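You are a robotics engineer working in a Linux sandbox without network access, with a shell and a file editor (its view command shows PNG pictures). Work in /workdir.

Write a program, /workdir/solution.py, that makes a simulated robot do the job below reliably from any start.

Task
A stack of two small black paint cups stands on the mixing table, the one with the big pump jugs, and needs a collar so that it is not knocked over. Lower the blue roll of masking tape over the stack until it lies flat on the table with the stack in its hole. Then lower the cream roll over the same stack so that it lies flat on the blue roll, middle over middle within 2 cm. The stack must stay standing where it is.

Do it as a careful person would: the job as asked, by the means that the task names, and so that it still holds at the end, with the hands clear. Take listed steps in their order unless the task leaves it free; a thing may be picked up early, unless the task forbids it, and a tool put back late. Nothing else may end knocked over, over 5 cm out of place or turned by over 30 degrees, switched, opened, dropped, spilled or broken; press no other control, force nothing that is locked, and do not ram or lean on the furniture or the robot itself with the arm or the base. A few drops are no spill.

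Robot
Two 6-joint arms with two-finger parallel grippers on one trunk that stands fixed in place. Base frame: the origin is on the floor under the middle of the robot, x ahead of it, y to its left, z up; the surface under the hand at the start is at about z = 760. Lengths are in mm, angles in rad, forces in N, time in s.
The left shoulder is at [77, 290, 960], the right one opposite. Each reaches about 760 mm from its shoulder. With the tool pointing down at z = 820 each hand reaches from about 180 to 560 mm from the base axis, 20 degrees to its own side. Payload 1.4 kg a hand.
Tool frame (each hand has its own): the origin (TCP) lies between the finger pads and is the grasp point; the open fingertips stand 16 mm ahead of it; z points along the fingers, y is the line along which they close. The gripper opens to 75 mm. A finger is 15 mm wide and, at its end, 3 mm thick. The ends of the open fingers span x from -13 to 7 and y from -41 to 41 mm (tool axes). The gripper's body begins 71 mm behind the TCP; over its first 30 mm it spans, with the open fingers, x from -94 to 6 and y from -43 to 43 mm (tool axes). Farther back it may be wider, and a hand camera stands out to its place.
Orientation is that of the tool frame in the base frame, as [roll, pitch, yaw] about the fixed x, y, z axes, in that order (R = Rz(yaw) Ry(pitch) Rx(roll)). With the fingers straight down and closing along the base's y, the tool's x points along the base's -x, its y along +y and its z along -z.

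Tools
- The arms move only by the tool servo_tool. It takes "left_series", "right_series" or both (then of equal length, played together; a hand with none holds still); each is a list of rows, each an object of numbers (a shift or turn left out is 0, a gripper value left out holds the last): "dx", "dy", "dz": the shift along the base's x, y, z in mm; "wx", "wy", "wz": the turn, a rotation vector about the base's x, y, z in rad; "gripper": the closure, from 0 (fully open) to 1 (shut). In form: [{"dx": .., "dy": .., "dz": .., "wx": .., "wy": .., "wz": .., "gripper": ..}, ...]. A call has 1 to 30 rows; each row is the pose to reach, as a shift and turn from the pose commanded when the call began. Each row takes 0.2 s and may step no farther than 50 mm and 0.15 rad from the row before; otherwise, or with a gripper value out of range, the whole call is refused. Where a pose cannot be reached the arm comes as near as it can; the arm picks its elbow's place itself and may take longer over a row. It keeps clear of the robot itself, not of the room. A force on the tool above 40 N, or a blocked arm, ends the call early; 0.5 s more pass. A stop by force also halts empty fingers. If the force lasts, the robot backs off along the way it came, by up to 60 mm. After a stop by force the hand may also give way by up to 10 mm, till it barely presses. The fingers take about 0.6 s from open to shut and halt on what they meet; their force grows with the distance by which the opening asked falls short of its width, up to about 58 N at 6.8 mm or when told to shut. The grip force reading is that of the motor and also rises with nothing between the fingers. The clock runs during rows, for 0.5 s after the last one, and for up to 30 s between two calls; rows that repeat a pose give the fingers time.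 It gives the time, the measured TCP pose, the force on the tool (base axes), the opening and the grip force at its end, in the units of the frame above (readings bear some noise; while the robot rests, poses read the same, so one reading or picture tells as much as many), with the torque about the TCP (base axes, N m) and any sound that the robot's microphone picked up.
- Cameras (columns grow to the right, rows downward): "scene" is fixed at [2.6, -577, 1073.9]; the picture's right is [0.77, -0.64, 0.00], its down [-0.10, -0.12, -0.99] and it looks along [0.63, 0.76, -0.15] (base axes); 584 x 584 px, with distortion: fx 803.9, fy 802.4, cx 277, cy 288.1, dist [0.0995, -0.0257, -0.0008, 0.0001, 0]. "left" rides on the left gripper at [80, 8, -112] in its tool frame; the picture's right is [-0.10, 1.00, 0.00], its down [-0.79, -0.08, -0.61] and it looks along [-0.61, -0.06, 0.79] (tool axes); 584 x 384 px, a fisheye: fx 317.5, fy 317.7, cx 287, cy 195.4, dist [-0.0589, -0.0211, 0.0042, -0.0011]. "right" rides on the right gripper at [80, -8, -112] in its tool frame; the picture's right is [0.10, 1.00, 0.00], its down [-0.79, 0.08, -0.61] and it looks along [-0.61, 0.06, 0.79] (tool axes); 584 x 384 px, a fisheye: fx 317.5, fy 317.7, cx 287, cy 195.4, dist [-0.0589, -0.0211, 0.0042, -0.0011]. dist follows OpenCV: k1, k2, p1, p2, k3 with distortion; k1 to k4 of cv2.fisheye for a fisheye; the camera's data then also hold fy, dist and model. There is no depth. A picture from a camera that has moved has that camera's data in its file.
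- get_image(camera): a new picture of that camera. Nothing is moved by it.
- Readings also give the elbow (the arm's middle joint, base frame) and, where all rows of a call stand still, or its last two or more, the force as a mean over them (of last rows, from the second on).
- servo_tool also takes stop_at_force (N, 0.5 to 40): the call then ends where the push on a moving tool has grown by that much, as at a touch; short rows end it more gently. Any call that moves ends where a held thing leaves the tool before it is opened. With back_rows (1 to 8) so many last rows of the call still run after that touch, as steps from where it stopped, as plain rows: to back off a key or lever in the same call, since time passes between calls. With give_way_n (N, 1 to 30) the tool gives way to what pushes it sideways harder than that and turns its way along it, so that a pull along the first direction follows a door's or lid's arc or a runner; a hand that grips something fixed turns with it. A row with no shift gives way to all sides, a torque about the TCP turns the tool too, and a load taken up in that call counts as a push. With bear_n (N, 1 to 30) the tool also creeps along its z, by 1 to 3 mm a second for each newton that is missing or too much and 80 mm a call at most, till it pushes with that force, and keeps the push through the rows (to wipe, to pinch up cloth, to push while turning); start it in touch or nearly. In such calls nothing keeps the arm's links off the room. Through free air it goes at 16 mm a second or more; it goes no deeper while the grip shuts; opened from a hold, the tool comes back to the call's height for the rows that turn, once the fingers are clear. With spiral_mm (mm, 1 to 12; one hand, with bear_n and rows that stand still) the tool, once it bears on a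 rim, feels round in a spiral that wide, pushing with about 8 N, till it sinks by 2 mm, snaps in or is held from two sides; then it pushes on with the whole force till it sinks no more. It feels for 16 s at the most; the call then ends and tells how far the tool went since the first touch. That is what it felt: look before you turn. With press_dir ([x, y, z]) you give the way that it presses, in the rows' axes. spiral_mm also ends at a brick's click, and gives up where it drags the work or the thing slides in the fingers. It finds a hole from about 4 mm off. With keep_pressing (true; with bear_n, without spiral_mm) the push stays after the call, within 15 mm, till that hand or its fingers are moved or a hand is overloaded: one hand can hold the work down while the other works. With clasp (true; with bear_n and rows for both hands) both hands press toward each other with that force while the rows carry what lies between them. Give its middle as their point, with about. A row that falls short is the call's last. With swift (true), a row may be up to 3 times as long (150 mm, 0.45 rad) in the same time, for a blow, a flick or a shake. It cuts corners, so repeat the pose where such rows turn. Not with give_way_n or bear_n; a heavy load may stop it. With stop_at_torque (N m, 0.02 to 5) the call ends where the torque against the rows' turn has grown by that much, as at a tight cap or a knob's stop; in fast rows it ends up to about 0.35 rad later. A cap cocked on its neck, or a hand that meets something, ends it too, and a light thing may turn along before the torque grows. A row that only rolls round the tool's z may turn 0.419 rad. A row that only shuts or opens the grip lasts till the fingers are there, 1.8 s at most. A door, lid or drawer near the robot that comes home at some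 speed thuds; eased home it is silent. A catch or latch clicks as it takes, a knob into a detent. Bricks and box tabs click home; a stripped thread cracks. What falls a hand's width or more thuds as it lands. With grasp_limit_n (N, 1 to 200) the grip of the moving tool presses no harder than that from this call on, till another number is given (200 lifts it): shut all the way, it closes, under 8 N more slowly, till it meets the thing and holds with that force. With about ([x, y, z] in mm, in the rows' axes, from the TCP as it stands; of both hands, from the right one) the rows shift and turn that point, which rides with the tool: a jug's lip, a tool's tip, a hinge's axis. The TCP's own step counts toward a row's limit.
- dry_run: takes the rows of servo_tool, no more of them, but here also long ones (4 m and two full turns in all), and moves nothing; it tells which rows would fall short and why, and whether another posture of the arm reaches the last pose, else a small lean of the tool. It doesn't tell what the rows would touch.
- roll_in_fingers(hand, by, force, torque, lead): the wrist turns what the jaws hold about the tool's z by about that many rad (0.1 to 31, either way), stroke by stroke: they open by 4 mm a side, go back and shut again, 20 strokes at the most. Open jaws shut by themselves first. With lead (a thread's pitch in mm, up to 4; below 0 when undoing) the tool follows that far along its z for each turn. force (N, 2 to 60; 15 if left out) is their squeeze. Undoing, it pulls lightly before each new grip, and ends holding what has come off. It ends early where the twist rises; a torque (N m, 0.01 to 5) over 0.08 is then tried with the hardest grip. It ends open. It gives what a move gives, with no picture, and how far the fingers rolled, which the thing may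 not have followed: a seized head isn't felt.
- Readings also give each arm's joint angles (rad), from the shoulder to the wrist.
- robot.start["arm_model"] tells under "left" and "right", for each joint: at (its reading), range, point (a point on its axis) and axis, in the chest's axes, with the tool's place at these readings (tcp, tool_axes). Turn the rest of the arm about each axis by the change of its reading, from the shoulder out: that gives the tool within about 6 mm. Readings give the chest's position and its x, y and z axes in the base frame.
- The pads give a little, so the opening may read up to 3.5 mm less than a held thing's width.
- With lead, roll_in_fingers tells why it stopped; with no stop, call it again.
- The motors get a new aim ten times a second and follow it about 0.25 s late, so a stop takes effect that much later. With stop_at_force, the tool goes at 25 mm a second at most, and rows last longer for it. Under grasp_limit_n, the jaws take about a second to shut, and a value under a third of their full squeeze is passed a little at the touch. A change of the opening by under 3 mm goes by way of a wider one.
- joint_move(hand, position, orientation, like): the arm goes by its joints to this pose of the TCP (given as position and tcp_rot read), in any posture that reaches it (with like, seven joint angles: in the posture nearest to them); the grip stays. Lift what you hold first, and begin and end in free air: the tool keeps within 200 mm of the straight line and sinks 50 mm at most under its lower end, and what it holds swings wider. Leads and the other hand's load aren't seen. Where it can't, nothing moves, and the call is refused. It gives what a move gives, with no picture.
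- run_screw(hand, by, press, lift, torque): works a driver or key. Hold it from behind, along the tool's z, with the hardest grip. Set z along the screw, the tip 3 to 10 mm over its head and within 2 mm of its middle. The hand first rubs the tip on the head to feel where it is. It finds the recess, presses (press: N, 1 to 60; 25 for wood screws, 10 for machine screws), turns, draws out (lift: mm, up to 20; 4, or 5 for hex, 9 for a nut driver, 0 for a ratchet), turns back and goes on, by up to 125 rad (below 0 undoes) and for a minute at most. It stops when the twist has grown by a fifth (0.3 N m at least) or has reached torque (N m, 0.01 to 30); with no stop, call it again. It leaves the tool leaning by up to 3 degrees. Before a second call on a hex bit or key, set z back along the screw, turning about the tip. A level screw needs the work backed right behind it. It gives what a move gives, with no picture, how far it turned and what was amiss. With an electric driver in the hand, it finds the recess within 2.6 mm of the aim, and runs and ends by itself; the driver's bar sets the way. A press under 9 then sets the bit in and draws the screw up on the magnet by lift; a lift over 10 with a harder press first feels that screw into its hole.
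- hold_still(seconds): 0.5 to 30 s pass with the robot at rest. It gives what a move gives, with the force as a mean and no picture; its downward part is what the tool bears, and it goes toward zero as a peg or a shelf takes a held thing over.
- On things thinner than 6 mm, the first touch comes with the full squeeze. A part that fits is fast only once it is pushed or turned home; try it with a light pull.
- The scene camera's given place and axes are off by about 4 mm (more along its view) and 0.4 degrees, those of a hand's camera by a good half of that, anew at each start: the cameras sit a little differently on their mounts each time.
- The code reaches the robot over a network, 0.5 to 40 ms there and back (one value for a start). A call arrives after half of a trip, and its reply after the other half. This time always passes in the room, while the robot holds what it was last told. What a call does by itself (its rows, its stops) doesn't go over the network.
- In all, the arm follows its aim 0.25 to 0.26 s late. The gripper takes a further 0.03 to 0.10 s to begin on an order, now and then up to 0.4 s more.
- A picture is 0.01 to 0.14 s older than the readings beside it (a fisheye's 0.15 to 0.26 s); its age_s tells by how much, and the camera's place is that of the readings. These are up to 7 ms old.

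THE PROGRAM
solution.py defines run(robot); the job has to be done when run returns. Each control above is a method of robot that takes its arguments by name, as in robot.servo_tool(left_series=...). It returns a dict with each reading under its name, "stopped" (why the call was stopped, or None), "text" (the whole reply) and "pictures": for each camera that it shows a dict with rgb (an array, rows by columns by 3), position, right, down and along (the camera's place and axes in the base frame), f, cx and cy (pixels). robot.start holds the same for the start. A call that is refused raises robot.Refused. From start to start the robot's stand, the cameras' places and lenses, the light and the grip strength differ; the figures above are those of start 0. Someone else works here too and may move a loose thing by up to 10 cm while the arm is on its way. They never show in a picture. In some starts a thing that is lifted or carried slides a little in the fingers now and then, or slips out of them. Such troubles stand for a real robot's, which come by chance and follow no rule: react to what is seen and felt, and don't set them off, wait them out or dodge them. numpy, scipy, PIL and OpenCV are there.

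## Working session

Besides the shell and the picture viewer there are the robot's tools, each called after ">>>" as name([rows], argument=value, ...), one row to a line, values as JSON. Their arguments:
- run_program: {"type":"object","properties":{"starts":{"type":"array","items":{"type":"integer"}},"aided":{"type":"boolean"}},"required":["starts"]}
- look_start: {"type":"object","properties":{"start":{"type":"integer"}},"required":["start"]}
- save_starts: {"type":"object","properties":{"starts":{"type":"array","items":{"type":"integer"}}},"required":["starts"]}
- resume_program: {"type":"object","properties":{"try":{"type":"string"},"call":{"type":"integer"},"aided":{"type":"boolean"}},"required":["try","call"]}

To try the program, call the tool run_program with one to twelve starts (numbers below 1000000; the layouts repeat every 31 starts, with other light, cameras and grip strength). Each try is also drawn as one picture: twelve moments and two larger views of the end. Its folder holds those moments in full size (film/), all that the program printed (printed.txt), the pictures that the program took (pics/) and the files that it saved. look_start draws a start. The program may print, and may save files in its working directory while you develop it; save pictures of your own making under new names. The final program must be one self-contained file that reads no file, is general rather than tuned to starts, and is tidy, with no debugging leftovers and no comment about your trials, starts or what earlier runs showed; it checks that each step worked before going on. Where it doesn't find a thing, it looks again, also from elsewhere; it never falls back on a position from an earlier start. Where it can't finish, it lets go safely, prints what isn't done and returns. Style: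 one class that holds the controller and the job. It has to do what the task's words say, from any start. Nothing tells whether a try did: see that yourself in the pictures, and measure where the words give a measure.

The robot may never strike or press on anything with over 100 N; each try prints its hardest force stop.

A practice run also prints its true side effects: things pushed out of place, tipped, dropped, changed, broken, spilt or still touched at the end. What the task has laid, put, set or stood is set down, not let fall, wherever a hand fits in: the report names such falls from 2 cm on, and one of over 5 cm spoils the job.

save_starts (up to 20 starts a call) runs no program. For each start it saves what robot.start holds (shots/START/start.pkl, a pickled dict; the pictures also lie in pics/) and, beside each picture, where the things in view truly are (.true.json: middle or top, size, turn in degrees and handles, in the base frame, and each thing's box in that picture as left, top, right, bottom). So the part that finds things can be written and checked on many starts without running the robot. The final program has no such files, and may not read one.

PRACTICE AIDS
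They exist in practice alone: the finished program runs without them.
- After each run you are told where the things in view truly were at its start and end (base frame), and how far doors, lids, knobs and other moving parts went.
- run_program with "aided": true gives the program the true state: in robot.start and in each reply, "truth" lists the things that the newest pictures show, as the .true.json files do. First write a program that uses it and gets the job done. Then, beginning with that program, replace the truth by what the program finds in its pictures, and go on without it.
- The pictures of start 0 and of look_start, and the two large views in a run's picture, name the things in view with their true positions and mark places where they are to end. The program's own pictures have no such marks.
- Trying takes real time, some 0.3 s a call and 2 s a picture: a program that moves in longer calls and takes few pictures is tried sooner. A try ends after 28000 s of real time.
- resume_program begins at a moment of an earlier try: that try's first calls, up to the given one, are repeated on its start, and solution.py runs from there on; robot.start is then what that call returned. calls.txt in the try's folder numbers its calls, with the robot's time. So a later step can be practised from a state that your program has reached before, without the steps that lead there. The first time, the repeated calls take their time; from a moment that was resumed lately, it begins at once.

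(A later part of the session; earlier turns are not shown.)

```bash
cd /workdir && cat dev/build.sh && dev/build.sh final && wc -l solution.py && awk 'length>100' solution.py | wc -l && python3 -m pyflakes solution.py 2>&1 | head; sed -n 1,420p solution.py
```

```text
#!/bin/bash
cd /workdir; cat dev/part1.py dev/part2.py > dev/job.py
if [ "$1" = final ]; then cp dev/job.py solution.py; else cat dev/job.py dev/tail.py > solution.py; fi
python3 -c "import ast;ast.parse(open('solution.py').read())"
1046 solution.py
0
python3.13: No module named pyflakes
"""Collar a stack of two paint cups with the blue, then the cream roll of masking tape.

Each roll is pinched by its wall with a hand that leans back, which adds reach and keeps the
thick part of the inner finger away from the cups. The outlines of the rolls and of the stack
are fitted in the pictures, and one Kalman filter keeps their poses together with the errors of
the hands' readings. The roll goes down in short steps under the eye of the hand that holds it.

Lengths are in mm and angles in rad. A pose is a 4x4 matrix; a thing's frame lies in the middle
of its underside, with z along its axis.
"""
import itertools
from functools import partial
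from types import SimpleNamespace

import cv2
import numpy as np
from numpy.linalg import inv, norm
from scipy.spatial.transform import Rotation

DEG = np.pi / 180
UP = np.array([0.0, 0.0, 1.0])
HANDS = ("left", "right")
OTHER_HAND = {"left": "right", "right": "left"}
ROLLS = ("blue", "cream")
THINGS = ROLLS + ("stack", "pot")
# What shows of the stack inside one roll and inside both.
COLLARED = ("top cup", "sunk cup")
NAMES = {"blue": "the blue roll", "cream": "the cream roll", "stack": "the stack of cups"}

TABLE_Z = 760.0
ROLL_RADIUS, CORE_RADIUS, HOLE_RADIUS, ROLL_HEIGHT = 56.0, 41.0, 38.0, 25.0
FOOT_RADIUS, CUP_FLARE, CUP_HEIGHT = 19.2, 0.25, 25.0
LID_RADIUS, RIM_HEIGHT, SKIRT_RADIUS, SKIRT_HEIGHT = 27.6, 22.4, 26.0, 17.8
STACK_HEIGHT = 50.0
POT_RADIUS, POT_HEIGHT = 42.7, 110.0
# Radius and height of the room that each thing takes; the pot's includes its brushes.
BULK = {"blue": (56, 25), "cream": (56, 25), "stack": (29, 50), "pot": (65, 225)}
# Where a roll or the pot, and where the stack, is looked for: ranges of x and y.
WORK_AREA = ((220.0, 740.0), (-380.0, 260.0))
STACK_AREA = ((250.0, 620.0), (-330.0, 260.0))

# What a fit may be off by: across the view (mm), along it (share of the distance), in tilt.
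FIT_ERRORS = {"blue": (0.2, 0.004, 0.5 * DEG), "cream": (0.2, 0.004, 0.5 * DEG),
              "stack": (0.3, 0.015, 2.5 * DEG), "pot": (4.0, 0.05, 4 * DEG)}
# The share of a thing's visible outline that has to match where it is expected, and elsewhere.
LEAST_SUPPORT, NEW_SUPPORT = 0.56, 0.64

MOST_ATTEMPTS = 12
GRIP_OPENING = 46.0
GRIP_DEPTH = 15.0
# A roll is carried this high above the stack; the loaded hand hangs about SAG under its aim.
HEADROOM = 28.0
CARRY_Z = TABLE_Z + STACK_HEIGHT + HEADROOM
SAG = 10.0
# How far the stack may have been nudged unseen by the time that a roll gets to it.
STACK_DRIFT = {"blue": 12.0, "cream": 2.0}
# Places (x, y, z, heading, lean) for the left hand to look from; mirrored for the right one.
PARKING = (290, 330, 1000, -45 * DEG, 40 * DEG)
LOOKOUTS = ((330, 150, 1000, -25 * DEG, 25 * DEG), (420, 280, 1010, -45 * DEG, 25 * DEG),
            (270, 200, 1000, -70 * DEG, 15 * DEG), (360, 280, 1020, 5 * DEG, 25 * DEG))
# Stops on the way to a grip: (ahead, aside, up) from it.
APPROACH = ((-70.0, 0.0, 100.0), (0.0, 0.0, 45.0))
# Offsets of a held roll from the stack's axis: (ahead, toward the fingers). From the first one
# the hand's camera sees the whole stack; the others make room for the finger in the hole.
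VIEWING_OFFSET = np.array([-25.0, -88.0])
ENTRY_OFFSET = np.array([-0.5, 1.5])
SEAT_OFFSET = np.array([-1.0, 5.0])
# Jaws spring wide as they leave a hold; this tilt keeps the inner finger off the top cup then.
RELEASE_TILT = 7 * DEG
# The cream roll goes as near to the blue one's middle as these limits allow.
CREAM_OFFSETS = ((-3.0, 3.0), (2.0, 4.5))
# Balls (x, y, z, radius) in the tool frame that stand for the fingers, gripper and camera.
HAND_BALLS = np.array(
    [(x, side * y, z, radius) for side in (1, -1) for x, y, z, radius in
     ((0, 25, 12, 8), (-8, 28, -8, 14), (0, 35, -50, 16), (-45, 35, -45, 16), (-88, 35, -60, 16))]
    + [(80, 0, -112, 28), (-44, 0, -130, 55), (-44, 0, -220, 65)], float)

# Colour cues: weights on the relative change of red, green and blue across an edge, scaled so
# that a clear edge gives about 1. Relative changes don't depend on brightness or colour cast.
YELLOWER = np.array([0.5, 0.5, -1.0])
DARKER = np.full(3, -1 / 3)
CREAMIER = np.array([-0.5, 1.5, -1.0])
BROWNER = np.array([1.0, -0.3, -1.0])
TAPE_CUES = {"blue": [-YELLOWER / 0.25], "cream": [CREAMIER / 0.05]}
CORE_CUES = {"blue": [YELLOWER / 0.25], "cream": [BROWNER / 0.08]}
FLOOR_CUES = [-YELLOWER / 0.06]
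POT_CUES = [np.array([-1.0, 0.6, 0.4]) / 0.07]
BLACK_CUES = [DARKER / 0.25]
SKIRT_CUES = [-DARKER / 0.2]
CUP_CUES = [DARKER / 0.12, YELLOWER / 0.25, -YELLOWER / 0.15]
# Against the shade in the hole of both rolls the top cup may also look lighter.
SUNK_CUP_CUES = CUP_CUES + [-DARKER / 0.12]


# ---------------------------------------------------------------------------------- geometry

def unit(vector):
    return vector / norm(vector, axis=-1, keepdims=True)


def pose_of(position, rotation=np.eye(3)):
    pose = np.eye(4)
    pose[:3, :3], pose[:3, 3] = rotation, position
    return pose


def nudged(pose, change):
    """The pose after a shift and a turn (six numbers) in its own axes."""
    return pose @ pose_of(change[:3], Rotation.from_rotvec(change[3:]).as_matrix())


def shifted(pose, shift):
    return pose_of(pose[:3, 3] + shift, pose[:3, :3])


def difference(start, end):
    """Shift and rotation vector, in base axes, that lead from one pose to another."""
    turn = Rotation.from_matrix(end[:3, :3] @ start[:3, :3].T).as_rotvec()
    return np.r_[end[:3, 3] - start[:3, 3], turn]


def transform(pose, points):
    return points @ pose[:3, :3].T + pose[:3, 3]


def slant(pose):
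    """Angle between a thing's axis and the vertical."""
    return np.arccos(np.clip(pose[2, 2], -1, 1))


def apart(one, other):
    """Level distance between two poses."""
    return norm(one[:2, 3] - other[:2, 3])


def nearest_between(start, end, point):
    """The spot on a straight way that lies nearest to a point."""
    way = end - start
    return start + way * np.clip((point - start) @ way / max(way @ way, 1e-9), 0, 1)


def inside_thing(name, points):
    """Which points, given in the thing's frame, lie in its material."""
    radius, z = np.hypot(points[..., 0], points[..., 1]), points[..., 2]
    if name in ROLLS:
        return (z > 0) & (z < ROLL_HEIGHT) & (radius > HOLE_RADIUS) & (radius < ROLL_RADIUS)
    if name == "pot":
        return (z > 0) & (z < POT_HEIGHT) & (radius < POT_RADIUS)
    level = z % CUP_HEIGHT
    width = np.where(abs(level - RIM_HEIGHT) < 1.0, LID_RADIUS, FOOT_RADIUS + CUP_FLARE * level)
    lowest = CUP_HEIGHT if name in COLLARED else 0
    return (z > lowest) & (z < CUP_HEIGHT + RIM_HEIGHT) & (radius < width)


def inside_hand(points, opening, margin=2.0):
    """Which points, given in the tool frame, lie in the wedge-shaped fingers or the gripper."""
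    x, out, back = points[..., 0], abs(points[..., 1]) - opening / 2, 16 - points[..., 2]
    thickness = 3 + 0.1 * back + 0.003 * back ** 2
    width = 8 + 0.7 * back + 0.018 * np.maximum(back - 30, 0) ** 2
    finger = ((back > -margin) & (back < 80) & (out > -margin) & (out < thickness + margin)
              & (x < 7 + margin) & (x > -width - margin))
    body = (back > 72) & (back < 260) & (abs(points[..., 1]) < 62) & (x > -96) & (x < 12)
    return finger | body


def level_axes(heading, axis=UP):
    """Columns: ahead along the heading, to its left, and the given axis."""
    left = unit(np.cross(axis, [np.cos(heading), np.sin(heading), 0.0]))
    return np.column_stack([np.cross(left, axis), left, axis])


def tool_axes(heading, lean, axis=UP):
    """A tool that points down the axis, with its fingertips swung ahead by lean."""
    swing = Rotation.from_rotvec([0, -lean, 0]).as_matrix()
    return level_axes(heading, axis) @ swing @ np.diag([-1.0, 1.0, -1.0])


def grip_axes(grip):
    """Columns: ahead, from the roll's middle toward the fingers, and up."""
    return level_axes(grip.heading) * [1, grip.side, 1]


def grip_pose(roll, grip):
    """The tool pose that pinches a roll's wall on its left (side 1) or right (side -1)."""
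    height = ROLL_HEIGHT - GRIP_DEPTH + 16 * np.cos(grip.lean) + 7 * np.sin(grip.lean)
    offset = level_axes(grip.heading, roll[:3, 2]) @ [-4.4, grip.side * 46.5, height]
    return pose_of(roll[:3, 3] + offset, tool_axes(grip.heading, grip.lean, roll[:3, 2]))


def lookout_pose(hand, x, y, z, heading, lean):
    side = 1 if hand == "left" else -1
    return pose_of([x, side * y, z], tool_axes(side * heading, lean))


# ------------------------------------------------------------------------------------ vision

def project(picture, points):
    """Pixels of points given in the camera's frame."""
    x, y, z = points[..., 0], points[..., 1], points[..., 2]
    k = picture["dist"]
    if picture["model"] == "fisheye":
        off_axis = np.hypot(x, y) + 1e-9
        angle = np.arctan2(off_axis, z)
        scale = angle * np.polyval([k[3], k[2], k[1], k[0], 1], angle ** 2) / off_axis
        u, v = x * scale, y * scale
    else:
        x, y = x / np.maximum(z, 1), y / np.maximum(z, 1)
        square = x * x + y * y
        scale = np.polyval([k[4], k[1], k[0], 1], square)
        u = x * scale + 2 * k[2] * x * y + k[3] * (square + 2 * x * x)
        v = y * scale + 2 * k[3] * x * y + k[2] * (square + 2 * y * y)
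    return np.stack([picture["cx"] + picture["f"] * u, picture["cy"] + picture["fy"] * v], -1)


def in_frame(picture, points, pixels):
    height, width = picture["rgb"].shape[:2]
    ahead = points[..., 2] > 0.55 * norm(points, axis=-1)
    return ahead & (pixels > 3).all(-1) & (pixels < [width - 4, height - 4]).all(-1)


def colours_at(image, pixels):
    pixels = np.clip(pixels, -1, 4000).astype(np.float32)
    return cv2.remap(image, pixels[..., 0], pixels[..., 1], cv2.INTER_LINEAR,
                     borderMode=cv2.BORDER_REPLICATE)


def edges_of(name, eye):
    """The edges that a thing can show to an eye, all in the thing's frame.

    Each is (points, outward, along, free side, cues). The free side is 1 where the air lies
    outward of the edge, -1 where it lies inward, and 0 for a mere change of colour.
    """
    def radial(angles):
        return np.stack([np.cos(angles), np.sin(angles), 0 * angles], -1)

    def circle(radius, z):
        outward = radial(np.linspace(0, 2 * np.pi, int(1.7 * radius), endpoint=False))
        return radius * outward + z * UP, outward, np.cross(UP, outward)

    def near_arc(radius, z, half_angle):
        angles = np.linspace(-half_angle, half_angle, int(half_angle * radius / 1.8))
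        outward = radial(np.arctan2(eye[1], eye[0]) + angles)
        return radius * outward + z * UP, outward, np.cross(UP, outward)

    def flanks(radius, flare, low, high):
        z = np.tile(np.linspace(low, high, 5), 2)
        radii = radius + flare * (z - low)
        cosine = np.clip((radii + flare * (eye[2] - z)) / max(norm(eye[:2]), 1), -1, 1)
        outward = radial(np.arctan2(eye[1], eye[0]) + np.repeat([1, -1], 5) * np.arccos(cosine))
        return radii[:, None] * outward + z[:, None] * UP, outward, UP + flare * outward

    if name in ROLLS:
        outline = (circle(ROLL_RADIUS, ROLL_HEIGHT), circle(ROLL_RADIUS, 0),
                   flanks(ROLL_RADIUS, 0, 3, ROLL_HEIGHT - 3))
        return [edge + (1, TAPE_CUES[name]) for edge in outline] + [
            circle(CORE_RADIUS, ROLL_HEIGHT) + (0, CORE_CUES[name]),
            circle(HOLE_RADIUS, 0) + (-1, FLOOR_CUES)]
    if name == "pot":
        outline = [circle(POT_RADIUS, z) for z in (0, POT_HEIGHT)]
        outline += [flanks(POT_RADIUS, 0, z, z + 16) for z in range(6, 90, 20)]
        return [edge + (1, POT_CUES) for edge in outline]
    edges = [near_arc(FOOT_RADIUS, CUP_HEIGHT, 75 * DEG) + (0, BLACK_CUES),
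             near_arc(SKIRT_RADIUS, CUP_HEIGHT + SKIRT_HEIGHT, 40 * DEG) + (0, SKIRT_CUES)]
    cues = SUNK_CUP_CUES if name == "sunk cup" else CUP_CUES
    for foot in (0, CUP_HEIGHT) if name == "stack" else (CUP_HEIGHT,):
        rim = circle(LID_RADIUS, foot + RIM_HEIGHT)
        wall = flanks(FOOT_RADIUS + 4 * CUP_FLARE, CUP_FLARE, foot + 4, foot + 16)
        edges += [rim + (1, cues), wall + (1, cues)]
    return edges


def visible_edges(view, name, pose, others):
    """Edge points of a thing that nothing known hides, and their share of its whole outline.

    The poses are in the camera's frame.
    """
    eye = inv(pose)[:3, 3]
    near, far = np.r_[0.5:8:0.8, 8:110:3.0][:, None], np.r_[110:400:10.0][:, None]
    others = {other: inv(place) @ pose for other, place in others.items()
              if norm(nearest_between(np.zeros(3), pose[:3, 3], place[:3, 3]) - place[:3, 3]) < 170}
    found, whole = [], 0
    for points, outward, along, free, cues in edges_of(name, eye):
        probes = (points + (free * outward if free else 0.5 * (UP + outward)))[:, None]
        sight = unit(eye - probes)
        keep = ~inside_thing(name, probes + sight * near).any(1)
        if free:
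            keep[keep] = ~inside_thing(name, probes[keep] - sight[keep] * near).any(1)
        whole += keep.sum()
        for other, relative in others.items():
            rays = probes[keep] + sight[keep] * (np.r_[near, far] if other == "pot" else near)
            keep[keep] = ~inside_thing(other, transform(relative, rays)).any(1)
        points, outward, along = points[keep], outward[keep], along[keep]
        seen = transform(pose, points)
        keep = in_frame(view.picture, seen, project(view.picture, seen))
        if view.opening is not None:
            depths = np.arange(70.0, 170.0, 2.0)
            rays = transform(view.mount, unit(seen)[:, None] * depths[:, None])
            before = depths < norm(seen, axis=1)[:, None]
            keep &= ~(inside_hand(rays, view.opening) & before).any(1)
        if keep.any():
            found.append((points[keep], outward[keep], along[keep], np.array(cues)))
    return found, sum(len(edge[0]) for edge in found) / max(whole, 1)


def match_edge(view, pose, edge, span):
    """Look across an edge, up to span pixels, for its cue: pixels, normals and weights."""
    points, outward, along, cues = edge
    pixels = project(view.picture, transform(pose, points))
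    tangent = project(view.picture, transform(pose, points + along)) - pixels
    away = project(view.picture, transform(pose, points + outward)) - pixels
    normals = unit(tangent[:, ::-1] * [-1, 1])
    normals *= np.where((normals * away).sum(1) < 0, -1, 1)[:, None]
    offsets = np.arange(-np.ceil(span) - 1.5, np.ceil(span) + 1.6, 0.5)
    lines = pixels[:, None] + normals[:, None] * offsets[None, :, None]
    colours = colours_at(view.sharp, lines)
    change = (colours[:, :-4] - colours[:, 4:]) / colours_at(view.smooth, lines[:, 2:-2])
    strength = (change @ cues.T).max(-1)
    before, middle, after = strength[:, :-2], strength[:, 1:-1], strength[:, 2:]
    offsets = offsets[3:-3]
    peaks = np.where((middle >= before) & (middle > after), np.minimum(middle, 2), 0)
    best = np.arange(len(points)), (peaks * np.exp(-0.5 * (offsets / span) ** 2)).argmax(1)
    curvature = np.minimum(before[best] - 2 * middle[best] + after[best], -1e-6)
    offset = offsets[best[1]] + 0.25 * np.clip((before[best] - after[best]) / curvature, -1, 1)
    return pixels + normals * offset[:, None], normals, np.clip(peaks[best] - 0.3, 0, 1)


def fit_thing(view, name, guess, others, doubt):
    """Fit a thing's outline to a picture, from a guess of its pose in the camera's frame.

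    doubt is the spread allowed to the guess: three shifts and two tilts. The result holds the
    pose, its covariance, the share of the outline in view and the share of that which matches.
    """
    per_mm = view.picture["f"] / norm(guess[:3, 3])
    change = np.zeros(5)

    def pose_at(values):
        return nudged(guess, np.r_[values, 0])

    def misses(values):
        pixels = project(view.picture, transform(pose_at(values), points))
        return ((pixels - targets) * normals).sum(1)

    first = np.clip(1.5 * doubt[0], 3, 9)
    for turn, reach in enumerate(np.geomspace(first, 1.2, 6)):
        if turn in (0, 3):
            edges, share = visible_edges(view, name, pose_at(change), others)
            if share < 0.15:
                return None
            points = np.concatenate([edge[0] for edge in edges])
        span = max(2.0, reach * per_mm)
        matches = [match_edge(view, pose_at(change), edge, span) for edge in edges]
        targets, normals, weights = map(np.concatenate, zip(*matches))
        for _ in range(3):
            miss = misses(change)
            slopes = np.stack([(misses(change + step) - miss) / 1e-4
                               for step in 1e-4 * np.eye(5)], 1)
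            trust = weights / (1 + (miss / (0.35 * span)) ** 2) / (0.5 * span) ** 2
            information = slopes.T @ (slopes * trust[:, None]) + np.diag(doubt ** -2.0)
            change -= np.linalg.solve(information, slopes.T @ (trust * miss) + change / doubt ** 2)
    support = np.mean((weights > 0.25) & (abs(misses(change)) < max(0.9, 0.7 * per_mm)))
    return SimpleNamespace(pose=pose_at(change), covariance=inv(information), share=share,
                           support=support)


def best_fit(fits, least_share):
    """The fit with the most support among those that show enough of the thing, or None."""
    good = [fit for fit in fits if fit and fit.support > LEAST_SUPPORT and fit.share > least_share]
    return max(good, key=lambda fit: fit.support, default=None)


def contrast_pairs(name):
    """Pairs of spots (radius, angle from the side facing the eye, height) and their cue."""
    near, far = np.linspace(-60, 60, 5) * DEG, np.linspace(90, 270, 7) * DEG
    if name in ROLLS:
        tape, core = TAPE_CUES[name][0], CORE_CUES[name][0]
        return ([((49, a, 25), (65, a, 27), tape) for a in far]
                + [((56, a, 10), (63, a, -4), tape) for a in near]
                + [((38, a, 19), (49, a, 25), core / 2) for a in far[1:-1]]
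                + [((38, a, 19), (49, a + np.pi, 25), core / 2) for a in far[1:-1]])
    if name == "pot":
        return ([((41, a, z), (52, np.copysign(np.pi / 2, a), z), POT_CUES[0] / 2)
                 for a in near[[0, 4]] for z in (20, 45, 70, 95)]
                + [((40, a, 10), (48, a, -5), POT_CUES[0] / 2) for a in near]
                + [((34, a, 108), (50, a, 116), POT_CUES[0] / 2) for a in far[1:-1]])
    dark = DARKER / 0.4
    if name in COLLARED:
        return ([((20, a, 28), (24, a, 22), dark) for a in near]
                + [((21, a, 32), (28, a, 47), dark) for a in near[1:-1]])
    return ([((21, a, 47), (38, a, 51), dark) for a in far]
            + [((21, a, z), (38, np.copysign(np.pi / 2, a), z), dark)
               for a in near[[0, 1, 3, 4]] for z in (8, 31)]
            + [((20, a, 7), (40, a, -2), dark) for a in near])


def likely_places(view, camera, name, area, heights, count):
    """The poses in an area at which the colours best suit an upright thing, best first."""
    grid = np.stack(np.meshgrid(np.arange(*area[0], 5.0), np.arange(*area[1], 5.0), [0.0]), -1)
    places = grid.reshape(-1, 3)
    toward = unit((camera[:3, 3] - places) * [1, 1, 0] + 1e-6)
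    aside = np.cross(UP, toward)
    pairs = contrast_pairs(name)
    radius, angle, z = np.array([pair[:2] for pair in pairs], float).reshape(-1, 3).T
    spots = (places[:, None] + z[:, None] * UP + toward[:, None] * (radius * np.cos(angle))[:, None]
             + aside[:, None] * (radius * np.sin(angle))[:, None])
    cues = np.array([pair[2] for pair in pairs])
    scores = []
    for height in heights:
        seen = transform(inv(camera), spots + height * UP)
        pixels = project(view.picture, seen)
        shades = np.log(colours_at(view.sharp, pixels))
        shown = in_frame(view.picture, seen, pixels)
        votes = np.clip(((shades[:, 0::2] - shades[:, 1::2]) * cues).sum(-1), -1, 1)
        scores.append((votes * (shown[:, 0::2] & shown[:, 1::2])).mean(1))
    score, level = np.max(scores, 0), np.argmax(scores, 0)
    best = []
    while len(best) < count and score.max() > 0.3:
        index = score.argmax()
        best.append(pose_of(places[index] + heights[level[index]] * UP))
        score[norm(places - places[index], axis=1) < 14] = 0
    return best
```

```bash
cd /workdir && sed -n 420,760p solution.py
```

```text
    return best


def make_view(picture, tool=None, opening=None):
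    """A picture made ready for fitting; tool is the read pose of the hand that took it."""
    axes = np.array([picture["right"], picture["down"], picture["along"]]).T
    camera = pose_of(picture["position"], Rotation.from_matrix(axes).as_matrix())
    anchor = camera if tool is None else tool
    image = picture["rgb"].astype(np.float32) + 8
    return SimpleNamespace(picture=picture, anchor=anchor, mount=inv(anchor) @ camera,
                           opening=opening, sharp=cv2.GaussianBlur(image, (0, 0), 0.7),
                           smooth=cv2.GaussianBlur(image, (0, 0), 4.0))


# --------------------------------------------------------------------------------------- job

class CollarJob:
    """Finds the things, keeps track of them, and lays the two rolls round the stack."""

    def __init__(self, robot):
        self.robot = robot
        self.reading = robot.start
        self.arms = robot.start["arm_model"]
        self.aim = {hand: self.read_pose(hand) for hand in HANDS}
        self.parked = dict.fromkeys(HANDS, False)
        self.holder = {}
        self.sag = SAG
        # The filter holds a correction for each camera's carrier and a pose for each thing;
        # a held roll's pose is kept in the frame of its hand.
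        names = HANDS + ("scene",) + THINGS
        self.slots = {name: slice(6 * index, 6 * index + 6) for index, name in enumerate(names)}
        self.covariance = np.zeros((6 * len(names), 6 * len(names)))
        self.poses = {}
        self.reset("scene", np.eye(4), [4, 4, 6], 0.4 * DEG)
        for hand in HANDS:
            self.reset(hand, np.eye(4), [6, 6, 6], 3 * DEG)

    # ------------------------------------------------------------------------------- tracking

    def reset(self, name, pose, shift, turn):
        slot = self.slots[name]
        self.poses[name] = pose
        self.covariance[slot, :] = self.covariance[:, slot] = 0
        self.loosen(name, shift, turn)

    def loosen(self, name, shift, turn):
        slot = self.slots[name]
        self.covariance[slot, slot] += np.diag(np.r_[np.ones(3) * shift, np.ones(3) * turn] ** 2)

    def note_move(self, hand, went):
        """Play and give in the joints change a hand's error as it moves."""
        way, swing = norm(went[:3]), norm(went[3:])
        self.loosen(hand, min(0.4 + 0.03 * way + 3 * swing, 7),
                    min(0.1 + 0.006 * way + 3 * swing, 3) * DEG)

    def note_grasp(self, roll, hand):
        self.reset(roll, inv(self.tool(hand)) @ self.place(roll), 3, 3 * DEG)
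        self.holder[roll] = hand

    def note_release(self, roll):
        """A roll that is let go stays about where it was; a lost one has to be found anew."""
        self.reset(roll, self.place(roll), 4, 3 * DEG)
        self.loosen("stack", [4, 4, 0], 0)
        if not self.holding(self.holder.pop(roll)):
            del self.poses[roll]

    def read_pose(self, hand):
        rotation = Rotation.from_euler("xyz", self.reading[f"{hand}_tcp_rot"]).as_matrix()
        return pose_of(self.reading[f"{hand}_position"], rotation)

    def opening(self, hand):
        return self.reading[f"{hand}_grip_width"]

    def tool(self, hand):
        """Where the hand truly is."""
        return self.read_pose(hand) @ self.poses[hand]

    def place(self, name, poses=None):
        """Where a thing truly is."""
        poses = poses or self.poses
        hand = self.holder.get(name)
        return self.read_pose(hand) @ poses[hand] @ poses[name] if hand else poses[name]

    def camera(self, view, poses=None):
        return view.anchor @ (poses or self.poses)[view.name] @ view.mount

    def known(self, but=()):
        return [name for name in THINGS if name in self.poses and name not in but]

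    def round_stack(self, roll):
        """Whether a roll has been let go with the stack's axis in its hole."""
        return (roll in self.poses and "stack" in self.poses and roll not in self.holder
                and apart(self.place(roll), self.place("stack")) < 25)

    def shape(self, name):
        """Inside a roll only the top cup shows, and it may sit off the lower one."""
        collars = sum(map(self.round_stack, ROLLS))
        return COLLARED[collars - 1] if name == "stack" and collars else name

    def changed_poses(self, change):
        return {name: nudged(pose, change[self.slots[name]]) if change[self.slots[name]].any()
                else pose for name, pose in self.poses.items()}

    def mismatch(self, view, name, seen, change):
        """How the expected pose of a thing differs from a seen one, and the slopes of that."""
        def gap(values):
            poses = self.changed_poses(values)
            relative = inv(self.camera(view, poses) @ seen) @ self.place(name, poses)
            return np.r_[relative[:3, 3], -relative[1, 2], relative[0, 2]]

        now, slopes = gap(change), np.zeros((5, len(change)))
        for part in {view.name, name, self.holder.get(name, name)}:
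            for index in range(len(change))[self.slots[part]]:
                slopes[:, index] = (gap(change + 1e-4 * np.eye(len(change))[index]) - now) / 1e-4
        return now, slopes

    def fuse(self, view, name, fit):
        """Take a fit into the filter, unless it lies too far from what was expected."""
        ray = fit.pose[:3, :3].T @ fit.pose[:3, 3]
        across, along, tilt = FIT_ERRORS[name]
        along += min(0.25 * norm(ray) / (view.picture["f"] * BULK[name][0] * fit.share ** 4), 0.1)
        noise = fit.covariance + np.diag([(across + 0.001 * norm(ray)) ** 2] * 3 + [tilt ** 2] * 2)
        noise[:3, :3] += np.outer(ray, ray) * along ** 2
        change = np.zeros(len(self.covariance))
        for _ in range(3):
            gap, slopes = self.mismatch(view, name, fit.pose, change)
            surprise = slopes @ change - gap
            weight = inv(slopes @ self.covariance @ slopes.T + noise)
            gain = self.covariance @ slopes.T @ weight
            change = gain @ surprise
        if surprise @ weight @ surprise > 30:
            return False
        self.poses = self.changed_poses(change)
        self.covariance -= gain @ slopes @ self.covariance
        self.covariance = (self.covariance + self.covariance.T) / 2
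        return True

    def adopt(self, view, name, fit):
        """Start a thing's track afresh from a fit, if that is a convincing one."""
        pose = self.camera(view) @ fit.pose
        crowded = any(apart(pose, self.place(other)) < 70
                      for other in self.known(but=[name, *self.holder]))
        if (fit.support < NEW_SUPPORT or fit.share < (0.5 if name in ROLLS else 0.7)
                or crowded and self.shape(name) in ("stack", "pot")):
            return False
        before = dict(self.poses), self.covariance.copy()
        if name in self.holder:
            self.reset(name, inv(self.tool(self.holder[name])) @ pose, 10, 10 * DEG)
        elif name in ROLLS and slant(pose) > 9 * DEG:
            self.reset(name, pose, [60, 60, 15], 10 * DEG)
        else:
            z, spread, tilt = (TABLE_Z + 12, 12, 1.5) if name in ROLLS else (TABLE_Z, 1, 0.2)
            self.reset(name, pose_of([*pose[:2, 3], z]), [60, 60, spread], tilt * DEG)
        if self.fuse(view, name, fit):
            return True
        self.poses, self.covariance = before
        return False

    # -------------------------------------------------------------------------------- looking

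    def take_view(self, camera):
        picture = self.robot.get_image(camera=camera)["pictures"][camera]
        view = (make_view(picture) if camera == "scene"
                else make_view(picture, self.read_pose(camera), self.opening(camera)))
        view.name = camera
        return view

    def fits(self, view, name, guesses, doubt):
        """Fit a thing from each of several guesses of its true pose."""
        to_camera = inv(self.camera(view))
        others = {other: to_camera @ self.place(other) for other in self.known(but=[name])}
        return [fit_thing(view, self.shape(name), to_camera @ guess, others, np.array(doubt))
                for guess in guesses]

    def follow(self, view, name):
        """Fit a known thing where it is expected; a part of it will do if that matches well."""
        place = self.place(name)
        expected = inv(self.camera(view)) @ place
        slopes = self.mismatch(view, name, expected, np.zeros(len(self.covariance)))[1]
        spread = np.sqrt(np.diag(slopes @ self.covariance @ slopes.T))
        doubt = 2 * spread + [1.5, 1.5, 1.5, 1 * DEG, 1 * DEG]
        doubt[:2] = reach = doubt[:2].max()
        fits = self.fits(view, name, [place], doubt)
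        fit = best_fit(fits, 0.24 if name in ROLLS else 0.45)
        if reach < 8 or name in ROLLS and fit and fit.support > 0.78:
            return fit
        area = place[:2, 3:] + 1.5 * reach * np.array([-1, 1])
        heights = place[2, 3] + doubt[2] * np.array([-1, 0, 1])
        guesses = likely_places(view, self.camera(view), self.shape(name), area, heights, 3)
        return best_fit(fits + self.fits(view, name, guesses, doubt), 0.5)

    def search(self, view, name):
        """Fit a thing wherever the picture suggests it; a collared stack stays in its collar."""
        area = STACK_AREA if name == "stack" else WORK_AREA
        heights = TABLE_Z + np.array([-12, 10, 32] if name in ROLLS else [-15, 0, 15])
        if self.shape(name) in COLLARED:
            collar = self.place(next(filter(self.round_stack, ROLLS)))
            area, heights = collar[:2, 3:] + [-15, 16], [TABLE_Z]
        guesses = likely_places(view, self.camera(view), self.shape(name), area, heights, 5)
        return best_fit(self.fits(view, name, guesses, [12, 12, 8, 4 * DEG, 4 * DEG]), 0.5)

    def search_hand(self, view, roll):
        """Fit a held roll that may have slid or swung between the fingers."""
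        tool = self.tool(self.holder[roll])
        guesses = [nudged(tool, np.r_[0, 0, slide + 12, 0, swing * DEG, 0])
                   @ pose_of([0, 0, -12]) @ self.poses[roll]
                   for slide in (0, 7) for swing in range(-36, 37, 9)]
        return best_fit(self.fits(view, roll, guesses, [5, 5, 5, 5 * DEG, 5 * DEG]), 0.4)

    def look(self, camera, wanted=()):
        """Take a picture and return the things seen in it.

        A wanted thing, or the roll in the camera's own hand, is also searched for where it is
        not clearly at its expected place.
        """
        view, seen = self.take_view(camera), set()
        for name in self.known():
            self.loosen(name, *((0.5, 0.5 * DEG) if name in self.holder else (0.2, 0.02 * DEG)))
        # Clear outlines of things that are not in doubt come first: they pin down the camera.
        for name in sorted(THINGS, key=lambda name: (self.shape(name) in (*COLLARED, "pot"),
                                                     name in wanted, name not in self.holder)):
            own = self.holder.get(name) == camera
            sought = own or name in wanted and name not in self.holder
            fit = self.follow(view, name) if name in self.poses else None
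            if fit and (fit.support > 0.75 or not sought) and self.fuse(view, name, fit):
                seen.add(name)
            elif sought:
                found = self.search_hand(view, name) if own else self.search(view, name)
                if not fit or found and found.support > fit.support + 0.05:
                    fit = found
                if fit and (name in self.poses and self.fuse(view, name, fit)
                            or self.adopt(view, name, fit)):
                    seen.add(name)
        return seen

    def look_round(self, needed):
        """Look from one place after another till the things are seen; returns the missing ones."""
        missing = set(needed)
        for lookout, hand in itertools.product(LOOKOUTS, HANDS):
            if missing:
                self.travel(hand, lookout_pose(hand, *lookout))
                missing -= self.look(hand, missing)
                self.park([hand])
        return missing

    def survey(self, needed):
        """Park the hands and look with all cameras, then from elsewhere; returns the missing."""
        self.park(HANDS)
        missing = {*needed, "pot"}
        for camera in ("scene",) + HANDS:
            missing -= self.look(camera, {*needed, *missing})
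        return self.look_round(missing - {"pot"})

    # --------------------------------------------------------------------------------- moving

    def servo(self, moves, opening=None, pace=22.0):
        """Shift and turn the aims of the hands smoothly; False where that was cut short."""
        count = max(max(norm(move[:3]) / pace, norm(move[3:]) / 0.06) for move in moves.values())
        count = int(np.clip(np.ceil(count), 2, 28))
        shares = np.r_[(1 - np.cos(np.pi * np.arange(1, count + 1) / count)) / 2, 1]
        extra = {} if opening is None else {"gripper": 1 - opening / 75}
        keys = ("dx", "dy", "dz", "wx", "wy", "wz")
        series = {f"{hand}_series": [dict(zip(keys, map(float, share * move)), **extra)
                                     for share in shares] for hand, move in moves.items()}
        before = {hand: self.read_pose(hand) for hand in HANDS}
        try:
            self.reading = self.robot.servo_tool(**series)
        except self.robot.Refused:
            return False
        done = not self.reading["stopped"] and "out of reach" not in self.reading["text"]
        for hand, move in moves.items():
            turn = Rotation.from_rotvec(move[3:]).as_matrix()
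            aim = pose_of(self.aim[hand][:3, 3] + move[:3], turn @ self.aim[hand][:3, :3])
            self.aim[hand] = aim if done else self.read_pose(hand)
            self.parked[hand] = False
            self.note_move(hand, difference(before[hand], self.read_pose(hand)))
        return done

    def travel(self, hand, target, opening=None, pace=22.0):
        """Aim the hand at a true pose; friction leaves it a few mm off."""
        move = difference(self.aim[hand], target @ inv(self.poses[hand]))
        return self.servo({hand: move}, opening, pace)

    def step(self, hand, gap, down):
        """Go down by so much and close most of the rest of a gap; friction forbids all of it."""
        move = gap * [0.7, 0.7, 0, 0.5, 0.5, 0.5]
        move[2] = -down
        return self.servo({hand: move}, pace=4.0)

    def set_opening(self, hand, opening):
        rows = [{"gripper": 1 - opening / 75}] * 4
        self.reading = self.robot.servo_tool(**{f"{hand}_series": rows})

    def rise(self, hand, height):
        """Go straight up till the TCP is at that height."""
        start = self.tool(hand)
        for _ in range(5):
            gap = difference(self.tool(hand), shifted(start, (height - start[2, 3]) * UP))
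            if gap[2] < 4:
                return True
            if not self.servo({hand: gap * [0.7, 0.7, 1, 0, 0, 0]}, pace=10.0):
                break
        return False

    def park(self, hands):
        """Take empty hands to their own sides, from where they overlook the table."""
        moves = {}
        for hand in hands:
            if not self.parked[hand]:
                self.rise(hand, TABLE_Z + 130)
                moves[hand] = difference(self.aim[hand], lookout_pose(hand, *PARKING))
        if moves:
            self.parked.update(dict.fromkeys(moves, self.servo(moves, GRIP_OPENING)))

    # ------------------------------------------------------------------------------- planning

    def bearing(self, hand, pose):
        """The direction from the arm's first joint to a pose."""
        x, y = pose[:2, 3] - self.arms[hand]["point"][0][:2]
        return np.arctan2(y, x)

    def reach_left(self, hand, tool):
        """How much farther the arm could stretch with the hand at a true pose."""
        base, shoulder, _, elbow, wrist = np.array(self.arms[hand]["point"][:5])
        tool = shifted(tool @ inv(self.poses[hand]), -np.array(self.reading["chest position"]))
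        centre = transform(tool, np.array([-44.0, 0.0, -166.5]))
        outward = unit(centre[:2] - base[:2])
        span = np.array([norm(centre[:2] - base[:2]) - norm(shoulder[:2] - base[:2]),
                         centre[2] - shoulder[2]])
        span -= 74 * unit(np.array([tool[:2, 2] @ outward, tool[2, 2]]))
        return norm(elbow - shoulder) + norm(wrist - elbow) - norm(span)

    def clearance(self, hand, tool, but):
        """The least gap from a hand at a true pose to the table, its things or the other hand."""
        centres, radii = transform(tool, HAND_BALLS[:, :3]), HAND_BALLS[:, 3]
        idle = transform(self.tool(OTHER_HAND[hand]), HAND_BALLS[:, :3])
        gaps = [(centres[:, 2] - radii - TABLE_Z)[HAND_BALLS[:, 2] < 0],
                (norm(centres[:, None] - idle, axis=2) - radii).min(1) - radii - 50]
        for name in self.known(but):
            place, (radius, height) = self.place(name)[:3, 3], BULK[name]
            beside = norm(centres[:, :2] - place[:2], axis=1) - radius
```

```bash
cd /workdir && sed -n 760,1050p solution.py
```

```text
            beside = norm(centres[:, :2] - place[:2], axis=1) - radius
            gaps.append(np.maximum(beside, centres[:, 2] - place[2] - height) - radii)
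        return np.concatenate(gaps).min()

    def rate(self, hand, side, lean, pose, swing, but, shifts):
        """A way to hold a roll at a pose, with its cost in reach, room and comfort.

        The hand also has to get to the shifts, given as (ahead, toward the fingers, up).
        """
        grip = SimpleNamespace(hand=hand, side=side, lean=lean,
                               heading=self.bearing(hand, pose) + swing)
        tool = grip_pose(pose, grip)
        tools = [tool] + [shifted(tool, grip_axes(grip) @ shift) for shift in shifts]
        reach = min(self.reach_left(hand, tool) for tool in tools)
        room = min(self.clearance(hand, tool, but) for tool in tools)
        cost = (max(40 - reach, 0) ** 2 / 200 + max(22 - room, 0) ** 2 / 30
                + (swing / (25 * DEG)) ** 2 + ((lean - 31 * DEG) / (6 * DEG)) ** 2)
        grip.cost = cost if reach > 4 and room > 2 else np.inf
        return grip

    def plan_placing(self, roll, grip):
        """The best heading for laying a roll, held this way, round the stack."""
        seat, options = self.seat(roll), []
        height = CARRY_Z - seat[2, 3]
        for swing in range(-40, 41, 10):
            option = self.rate(grip.hand, grip.side, grip.lean, seat, swing * DEG,
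                               ROLLS + ("stack",), [(0, 0, height), (*VIEWING_OFFSET, height)])
            viewing = self.beside_seat(roll, option, VIEWING_OFFSET)[:2]
            option.cost += norm(viewing - self.place(roll)[:2, 3]) / 35
            if "pot" in self.poses:
                option.cost += max(125 - norm(viewing - self.place("pot")[:2, 3]), 0) ** 2 / 30
            options.append(option)
        return min(options, key=lambda option: option.cost)

    def plan_grip(self, roll):
        """The best hand, side, heading and lean for taking a roll to the stack, or None."""
        options = []
        for hand, side, lean in itertools.product(HANDS, (1, -1), np.arange(25, 53, 3) * DEG):
            grip = min((self.rate(hand, side, lean, self.place(roll), swing * DEG, [roll], APPROACH)
                        for swing in range(-60, 61, 10)), key=lambda option: option.cost)
            if np.isfinite(grip.cost):
                grip.cost += self.plan_placing(roll, grip).cost / 2
                options.append(grip)
        return min((grip for grip in options if np.isfinite(grip.cost)),
                   key=lambda grip: grip.cost, default=None)

    def seat(self, roll):
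        """The pose in which a roll lies at its height, centred on the stack."""
        return pose_of(self.place("stack")[:3, 3] + ROLLS.index(roll) * ROLL_HEIGHT * UP)

    def beside_seat(self, roll, grip, offset):
        return self.seat(roll)[:3, 3] + grip_axes(grip)[:, :2] @ offset

    def way_down(self, roll, grip):
        """Where to aim a roll: it starts down centred, then shifts to make room for the finger."""
        final = SEAT_OFFSET
        if roll == "cream":
            to_blue = (self.place("blue") - self.seat(roll))[:3, 3] @ grip_axes(grip)
            final = np.clip(to_blue[:2], *CREAM_OFFSETS)
        entered = TABLE_Z + STACK_HEIGHT - self.place(roll)[2, 3]
        share = np.interp(entered, (5, 25) if roll == "blue" else (0, 12), (0, 1))
        return self.beside_seat(roll, grip, ENTRY_OFFSET + share * (final - ENTRY_OFFSET))

    def carrying_pose(self, roll, grip, position):
        """The true tool pose that holds the roll level at a position."""
        held = self.poses[roll]
        axes = tool_axes(grip.heading, grip.lean)
        axes = Rotation.align_vectors([UP], [axes @ held[:3, 2]])[0].as_matrix() @ axes
        return pose_of(position - axes @ held[:3, 3], axes)

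    # ------------------------------------------------------------------------------- handling

    def holding(self, hand):
        return 10 < self.opening(hand) < 28

    def pick(self, roll, grip):
        """Take a roll by its wall; False if it has gone from its place or was missed."""
        hand, planned = grip.hand, self.place(roll)

        def still_there():
            return roll in self.look(hand, [roll]) and apart(self.place(roll), planned) < 25

        for shift in APPROACH:
            target = shifted(grip_pose(self.place(roll), grip), grip_axes(grip) @ shift)
            if not self.travel(hand, target, GRIP_OPENING) or not still_there():
                return False
        for _ in range(12):
            gap = difference(self.tool(hand), grip_pose(self.place(roll), grip))
            lined_up = norm(gap[:2]) < 4
            if lined_up and -gap[2] < 2:
                break
            down = np.clip(-gap[2] - (0 if lined_up else GRIP_DEPTH + 8), 0, 18)
            if not self.step(hand, gap, down) or not still_there():
                return False
        else:
            return False
        self.set_opening(hand, 0)
        if not self.holding(hand):
            self.set_opening(hand, GRIP_OPENING)
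            return False
        self.note_grasp(roll, hand)
        self.sag = SAG
        return True

    def in_hand(self, roll):
        """Check by feel and sight that the roll is still held."""
        hand = self.holder[roll]
        return self.holding(hand) and roll in self.look(hand)

    def shortfall(self, roll):
        """How far the roll's lowest edge is under the carrying height."""
        pose = self.place(roll)
        return CARRY_Z - pose[2, 3] + ROLL_RADIUS * np.sin(slant(pose))

    def lift(self, roll):
        """Raise the held roll till it clears the stack."""
        hand = self.holder[roll]
        self.rise(hand, self.tool(hand)[2, 3] + self.shortfall(roll))
        return self.holding(hand) and self.shortfall(roll) < HEADROOM / 2

    def carry(self, roll, grip, position):
        """Take the held roll to a position at carrying height, round the pot if need be."""
        way = [position[:2]]
        if "pot" in self.poses:
            pot, room = self.place("pot")[:2, 3], ROLL_RADIUS + BULK["pot"][0]
            nearest = nearest_between(self.place(roll)[:2, 3], position[:2], pot)
            if norm(nearest - pot) < min(room, norm(position[:2] - pot)) - 10:
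                way.insert(0, pot + (room + 10) * unit(nearest - pot))
        for spot in way:
            if self.shortfall(roll) > HEADROOM / 2:
                self.sag += min(self.shortfall(roll) / 2, 10)
                if not self.lift(roll):
                    return False
            pose = self.carrying_pose(roll, grip, np.r_[spot, CARRY_Z + self.sag])
            if not self.travel(grip.hand, pose, pace=15.0) or not self.holding(grip.hand):
                return False
        return True

    def lower(self, roll, grip, goal, watch):
        """Lower the held roll in steps till it bears on something; True if it is at its goal."""
        hand, stalls, sinking, surplus = grip.hand, 0, False, 0.0
        for _ in range(25):
            gap = difference(self.tool(hand), self.carrying_pose(roll, grip, goal()))
            height = -gap[2]
            if height < 3:
                gap *= 0
            ahead, aside, _ = abs(gap[:3] @ grip_axes(grip))
            near_lids = TABLE_Z + 40 < self.place(roll)[2, 3] < TABLE_Z + STACK_HEIGHT + 13
            lined_up = ahead < 4 and aside < 3.5 or not near_lids
            down = np.clip(height + 2, 3, 9) if lined_up else 0
            before = self.read_pose(hand)[2, 3]
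            if not self.step(hand, gap, down) or not self.holding(hand):
                return False
            sunk = before - self.read_pose(hand)[2, 3]
            surplus = max(down - sunk, 0) + (surplus if height < 3 else 0)
            stalls = stalls + 1 if lined_up and sunk < 0.3 * down else 0
            if stalls and (sinking or height < 5 or stalls > 2):
                self.servo({hand: np.r_[surplus * UP, 0, 0, 0]})
                return height - sunk < 7
            sinking = lined_up and sunk > 0.6 * down
            if watch and not self.in_hand(roll):
                return False
        return False

    def line_up(self, roll, grip):
        """Bring the held roll over the stack, seeing the stack first from beside it, then under it.

        Returns the grip with the heading that the hand has there, or None.
        """
        landmarks = {"stack", "blue"} - {roll}
        onlookers = (OTHER_HAND[grip.hand], "scene")

        def sighted(cameras):
            seen = set().union(*(self.look(camera, ["stack"]) for camera in cameras))
            return bool(seen & landmarks) and apart(self.place("stack"), planned) < 20

        for turn in range(4):
            grip, planned = self.plan_placing(roll, grip), self.place("stack")
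            if not (np.isfinite(grip.cost)
                    and self.carry(roll, grip, self.beside_seat(roll, grip, VIEWING_OFFSET))):
                return None
            self.loosen("stack", np.array([1, 1, 0]) * STACK_DRIFT[roll], 0)
            if not sighted([grip.hand]):
                sighted(onlookers)
                continue
            if not (self.carry(roll, grip, self.beside_seat(roll, grip, ENTRY_OFFSET))
                    and self.in_hand(roll)):
                return None
            if sighted(onlookers) or turn > 1 and apart(self.place("stack"), planned) < 8:
                return grip
        return None

    def lay_over_stack(self, roll, grip):
        """Take the held roll to the stack and lower it to its seat; True if it bears there."""
        for _ in range(3):
            if not self.lift(roll) or not self.in_hand(roll):
                return False
            grip = self.line_up(roll, grip)
            if not grip:
                return False
            if self.lower(roll, grip, partial(self.way_down, roll, grip), watch=True):
                return True
        return False

    def put_back(self, roll, grip, position):
        """Set a roll that can't be laid down where it was taken from, or else where it is."""
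        if not (self.lift(roll) and self.carry(roll, grip, position)):
            position = np.r_[self.place(roll)[:2, 3], TABLE_Z]
        if self.holding(grip.hand):
            self.lower(roll, grip, lambda: position, watch=False)

    def tip_away(self, hand, roll):
        """Lean the fingers away from the top cup, about the roll's edge under them."""
        lever = self.tool(hand)[:3, 3] - self.place(roll)[:3, 3]
        outward = unit(lever * [1, 1, 0])
        turn = RELEASE_TILT * np.cross(UP, outward)
        self.servo({hand: np.r_[np.cross(turn, lever - ROLL_RADIUS * outward), turn]}, pace=0.8)

    def let_go(self, roll):
        """Ease the fingers off a roll, or give up a lost one, and draw them straight up."""
        hand = self.holder[roll]
        self.note_release(roll)
        if self.holding(hand):
            opening = GRIP_OPENING
            if self.round_stack(roll):
                self.tip_away(hand, roll)
                opening = self.opening(hand) + 5
            self.set_opening(hand, opening)
        self.rise(hand, self.tool(hand)[2, 3] + 25)
        self.rise(hand, TABLE_Z + 120)
        self.look(hand, [roll, "stack"])

    # -------------------------------------------------------------------------------- the job

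    def seated(self, roll):
        """Whether a roll was last seen lying flat at its height with the stack in its hole."""
        if not self.round_stack(roll) or not self.round_stack("blue"):
            return False
        pose = self.place(roll)
        return (slant(pose) < 5 * DEG and abs(pose[2, 3] - self.seat(roll)[2, 3]) < 9
                and apart(pose, self.place("blue")) < 19)

    def uncovered_rolls(self):
        return ("cream",) if all(map(self.round_stack, ROLLS)) else ROLLS

    def rolls_to_lay(self):
        return [roll for roll in self.uncovered_rolls() if not self.seated(roll)]

    def attempt(self, roll):
        """Try once to lay a roll round the stack; returns what to report if it isn't there then."""
        grip = self.plan_grip(roll)
        if not grip:
            self.look_round([roll])
            return f"no hand can take {NAMES[roll]} from where it lies"
        if not self.pick(roll, grip):
            return f"{NAMES[roll]} could not be gripped"
        taken_from = self.place(roll)[:3, 3]
        if not self.lay_over_stack(roll, grip) and self.holding(grip.hand):
            self.put_back(roll, grip, taken_from)
        self.let_go(roll)
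        return f"{NAMES[roll]} would not go into place"

    def work(self):
        """Lay the rolls in their order; returns what kept the job from being finished, or None."""
        trouble = None
        for attempts in itertools.count():
            missing = self.survey({"stack", *self.uncovered_rolls()})
            if missing:
                return "can't find " + " or ".join(NAMES[name] for name in sorted(missing))
            if not self.rolls_to_lay():
                return None
            if attempts == MOST_ATTEMPTS:
                return trouble
            trouble = self.attempt(self.rolls_to_lay()[0])

    def run(self):
        trouble = self.work()
        self.park(HANDS)
        if trouble:
            undone = " and ".join(f"laying {NAMES[roll]}" for roll in self.rolls_to_lay())
            print(f"Not done: {undone or 'the final check'} ({trouble}).")
        else:
            print("Done: both rolls lie flat round the stack.")


def run(robot):
    CollarJob(robot).run()
```

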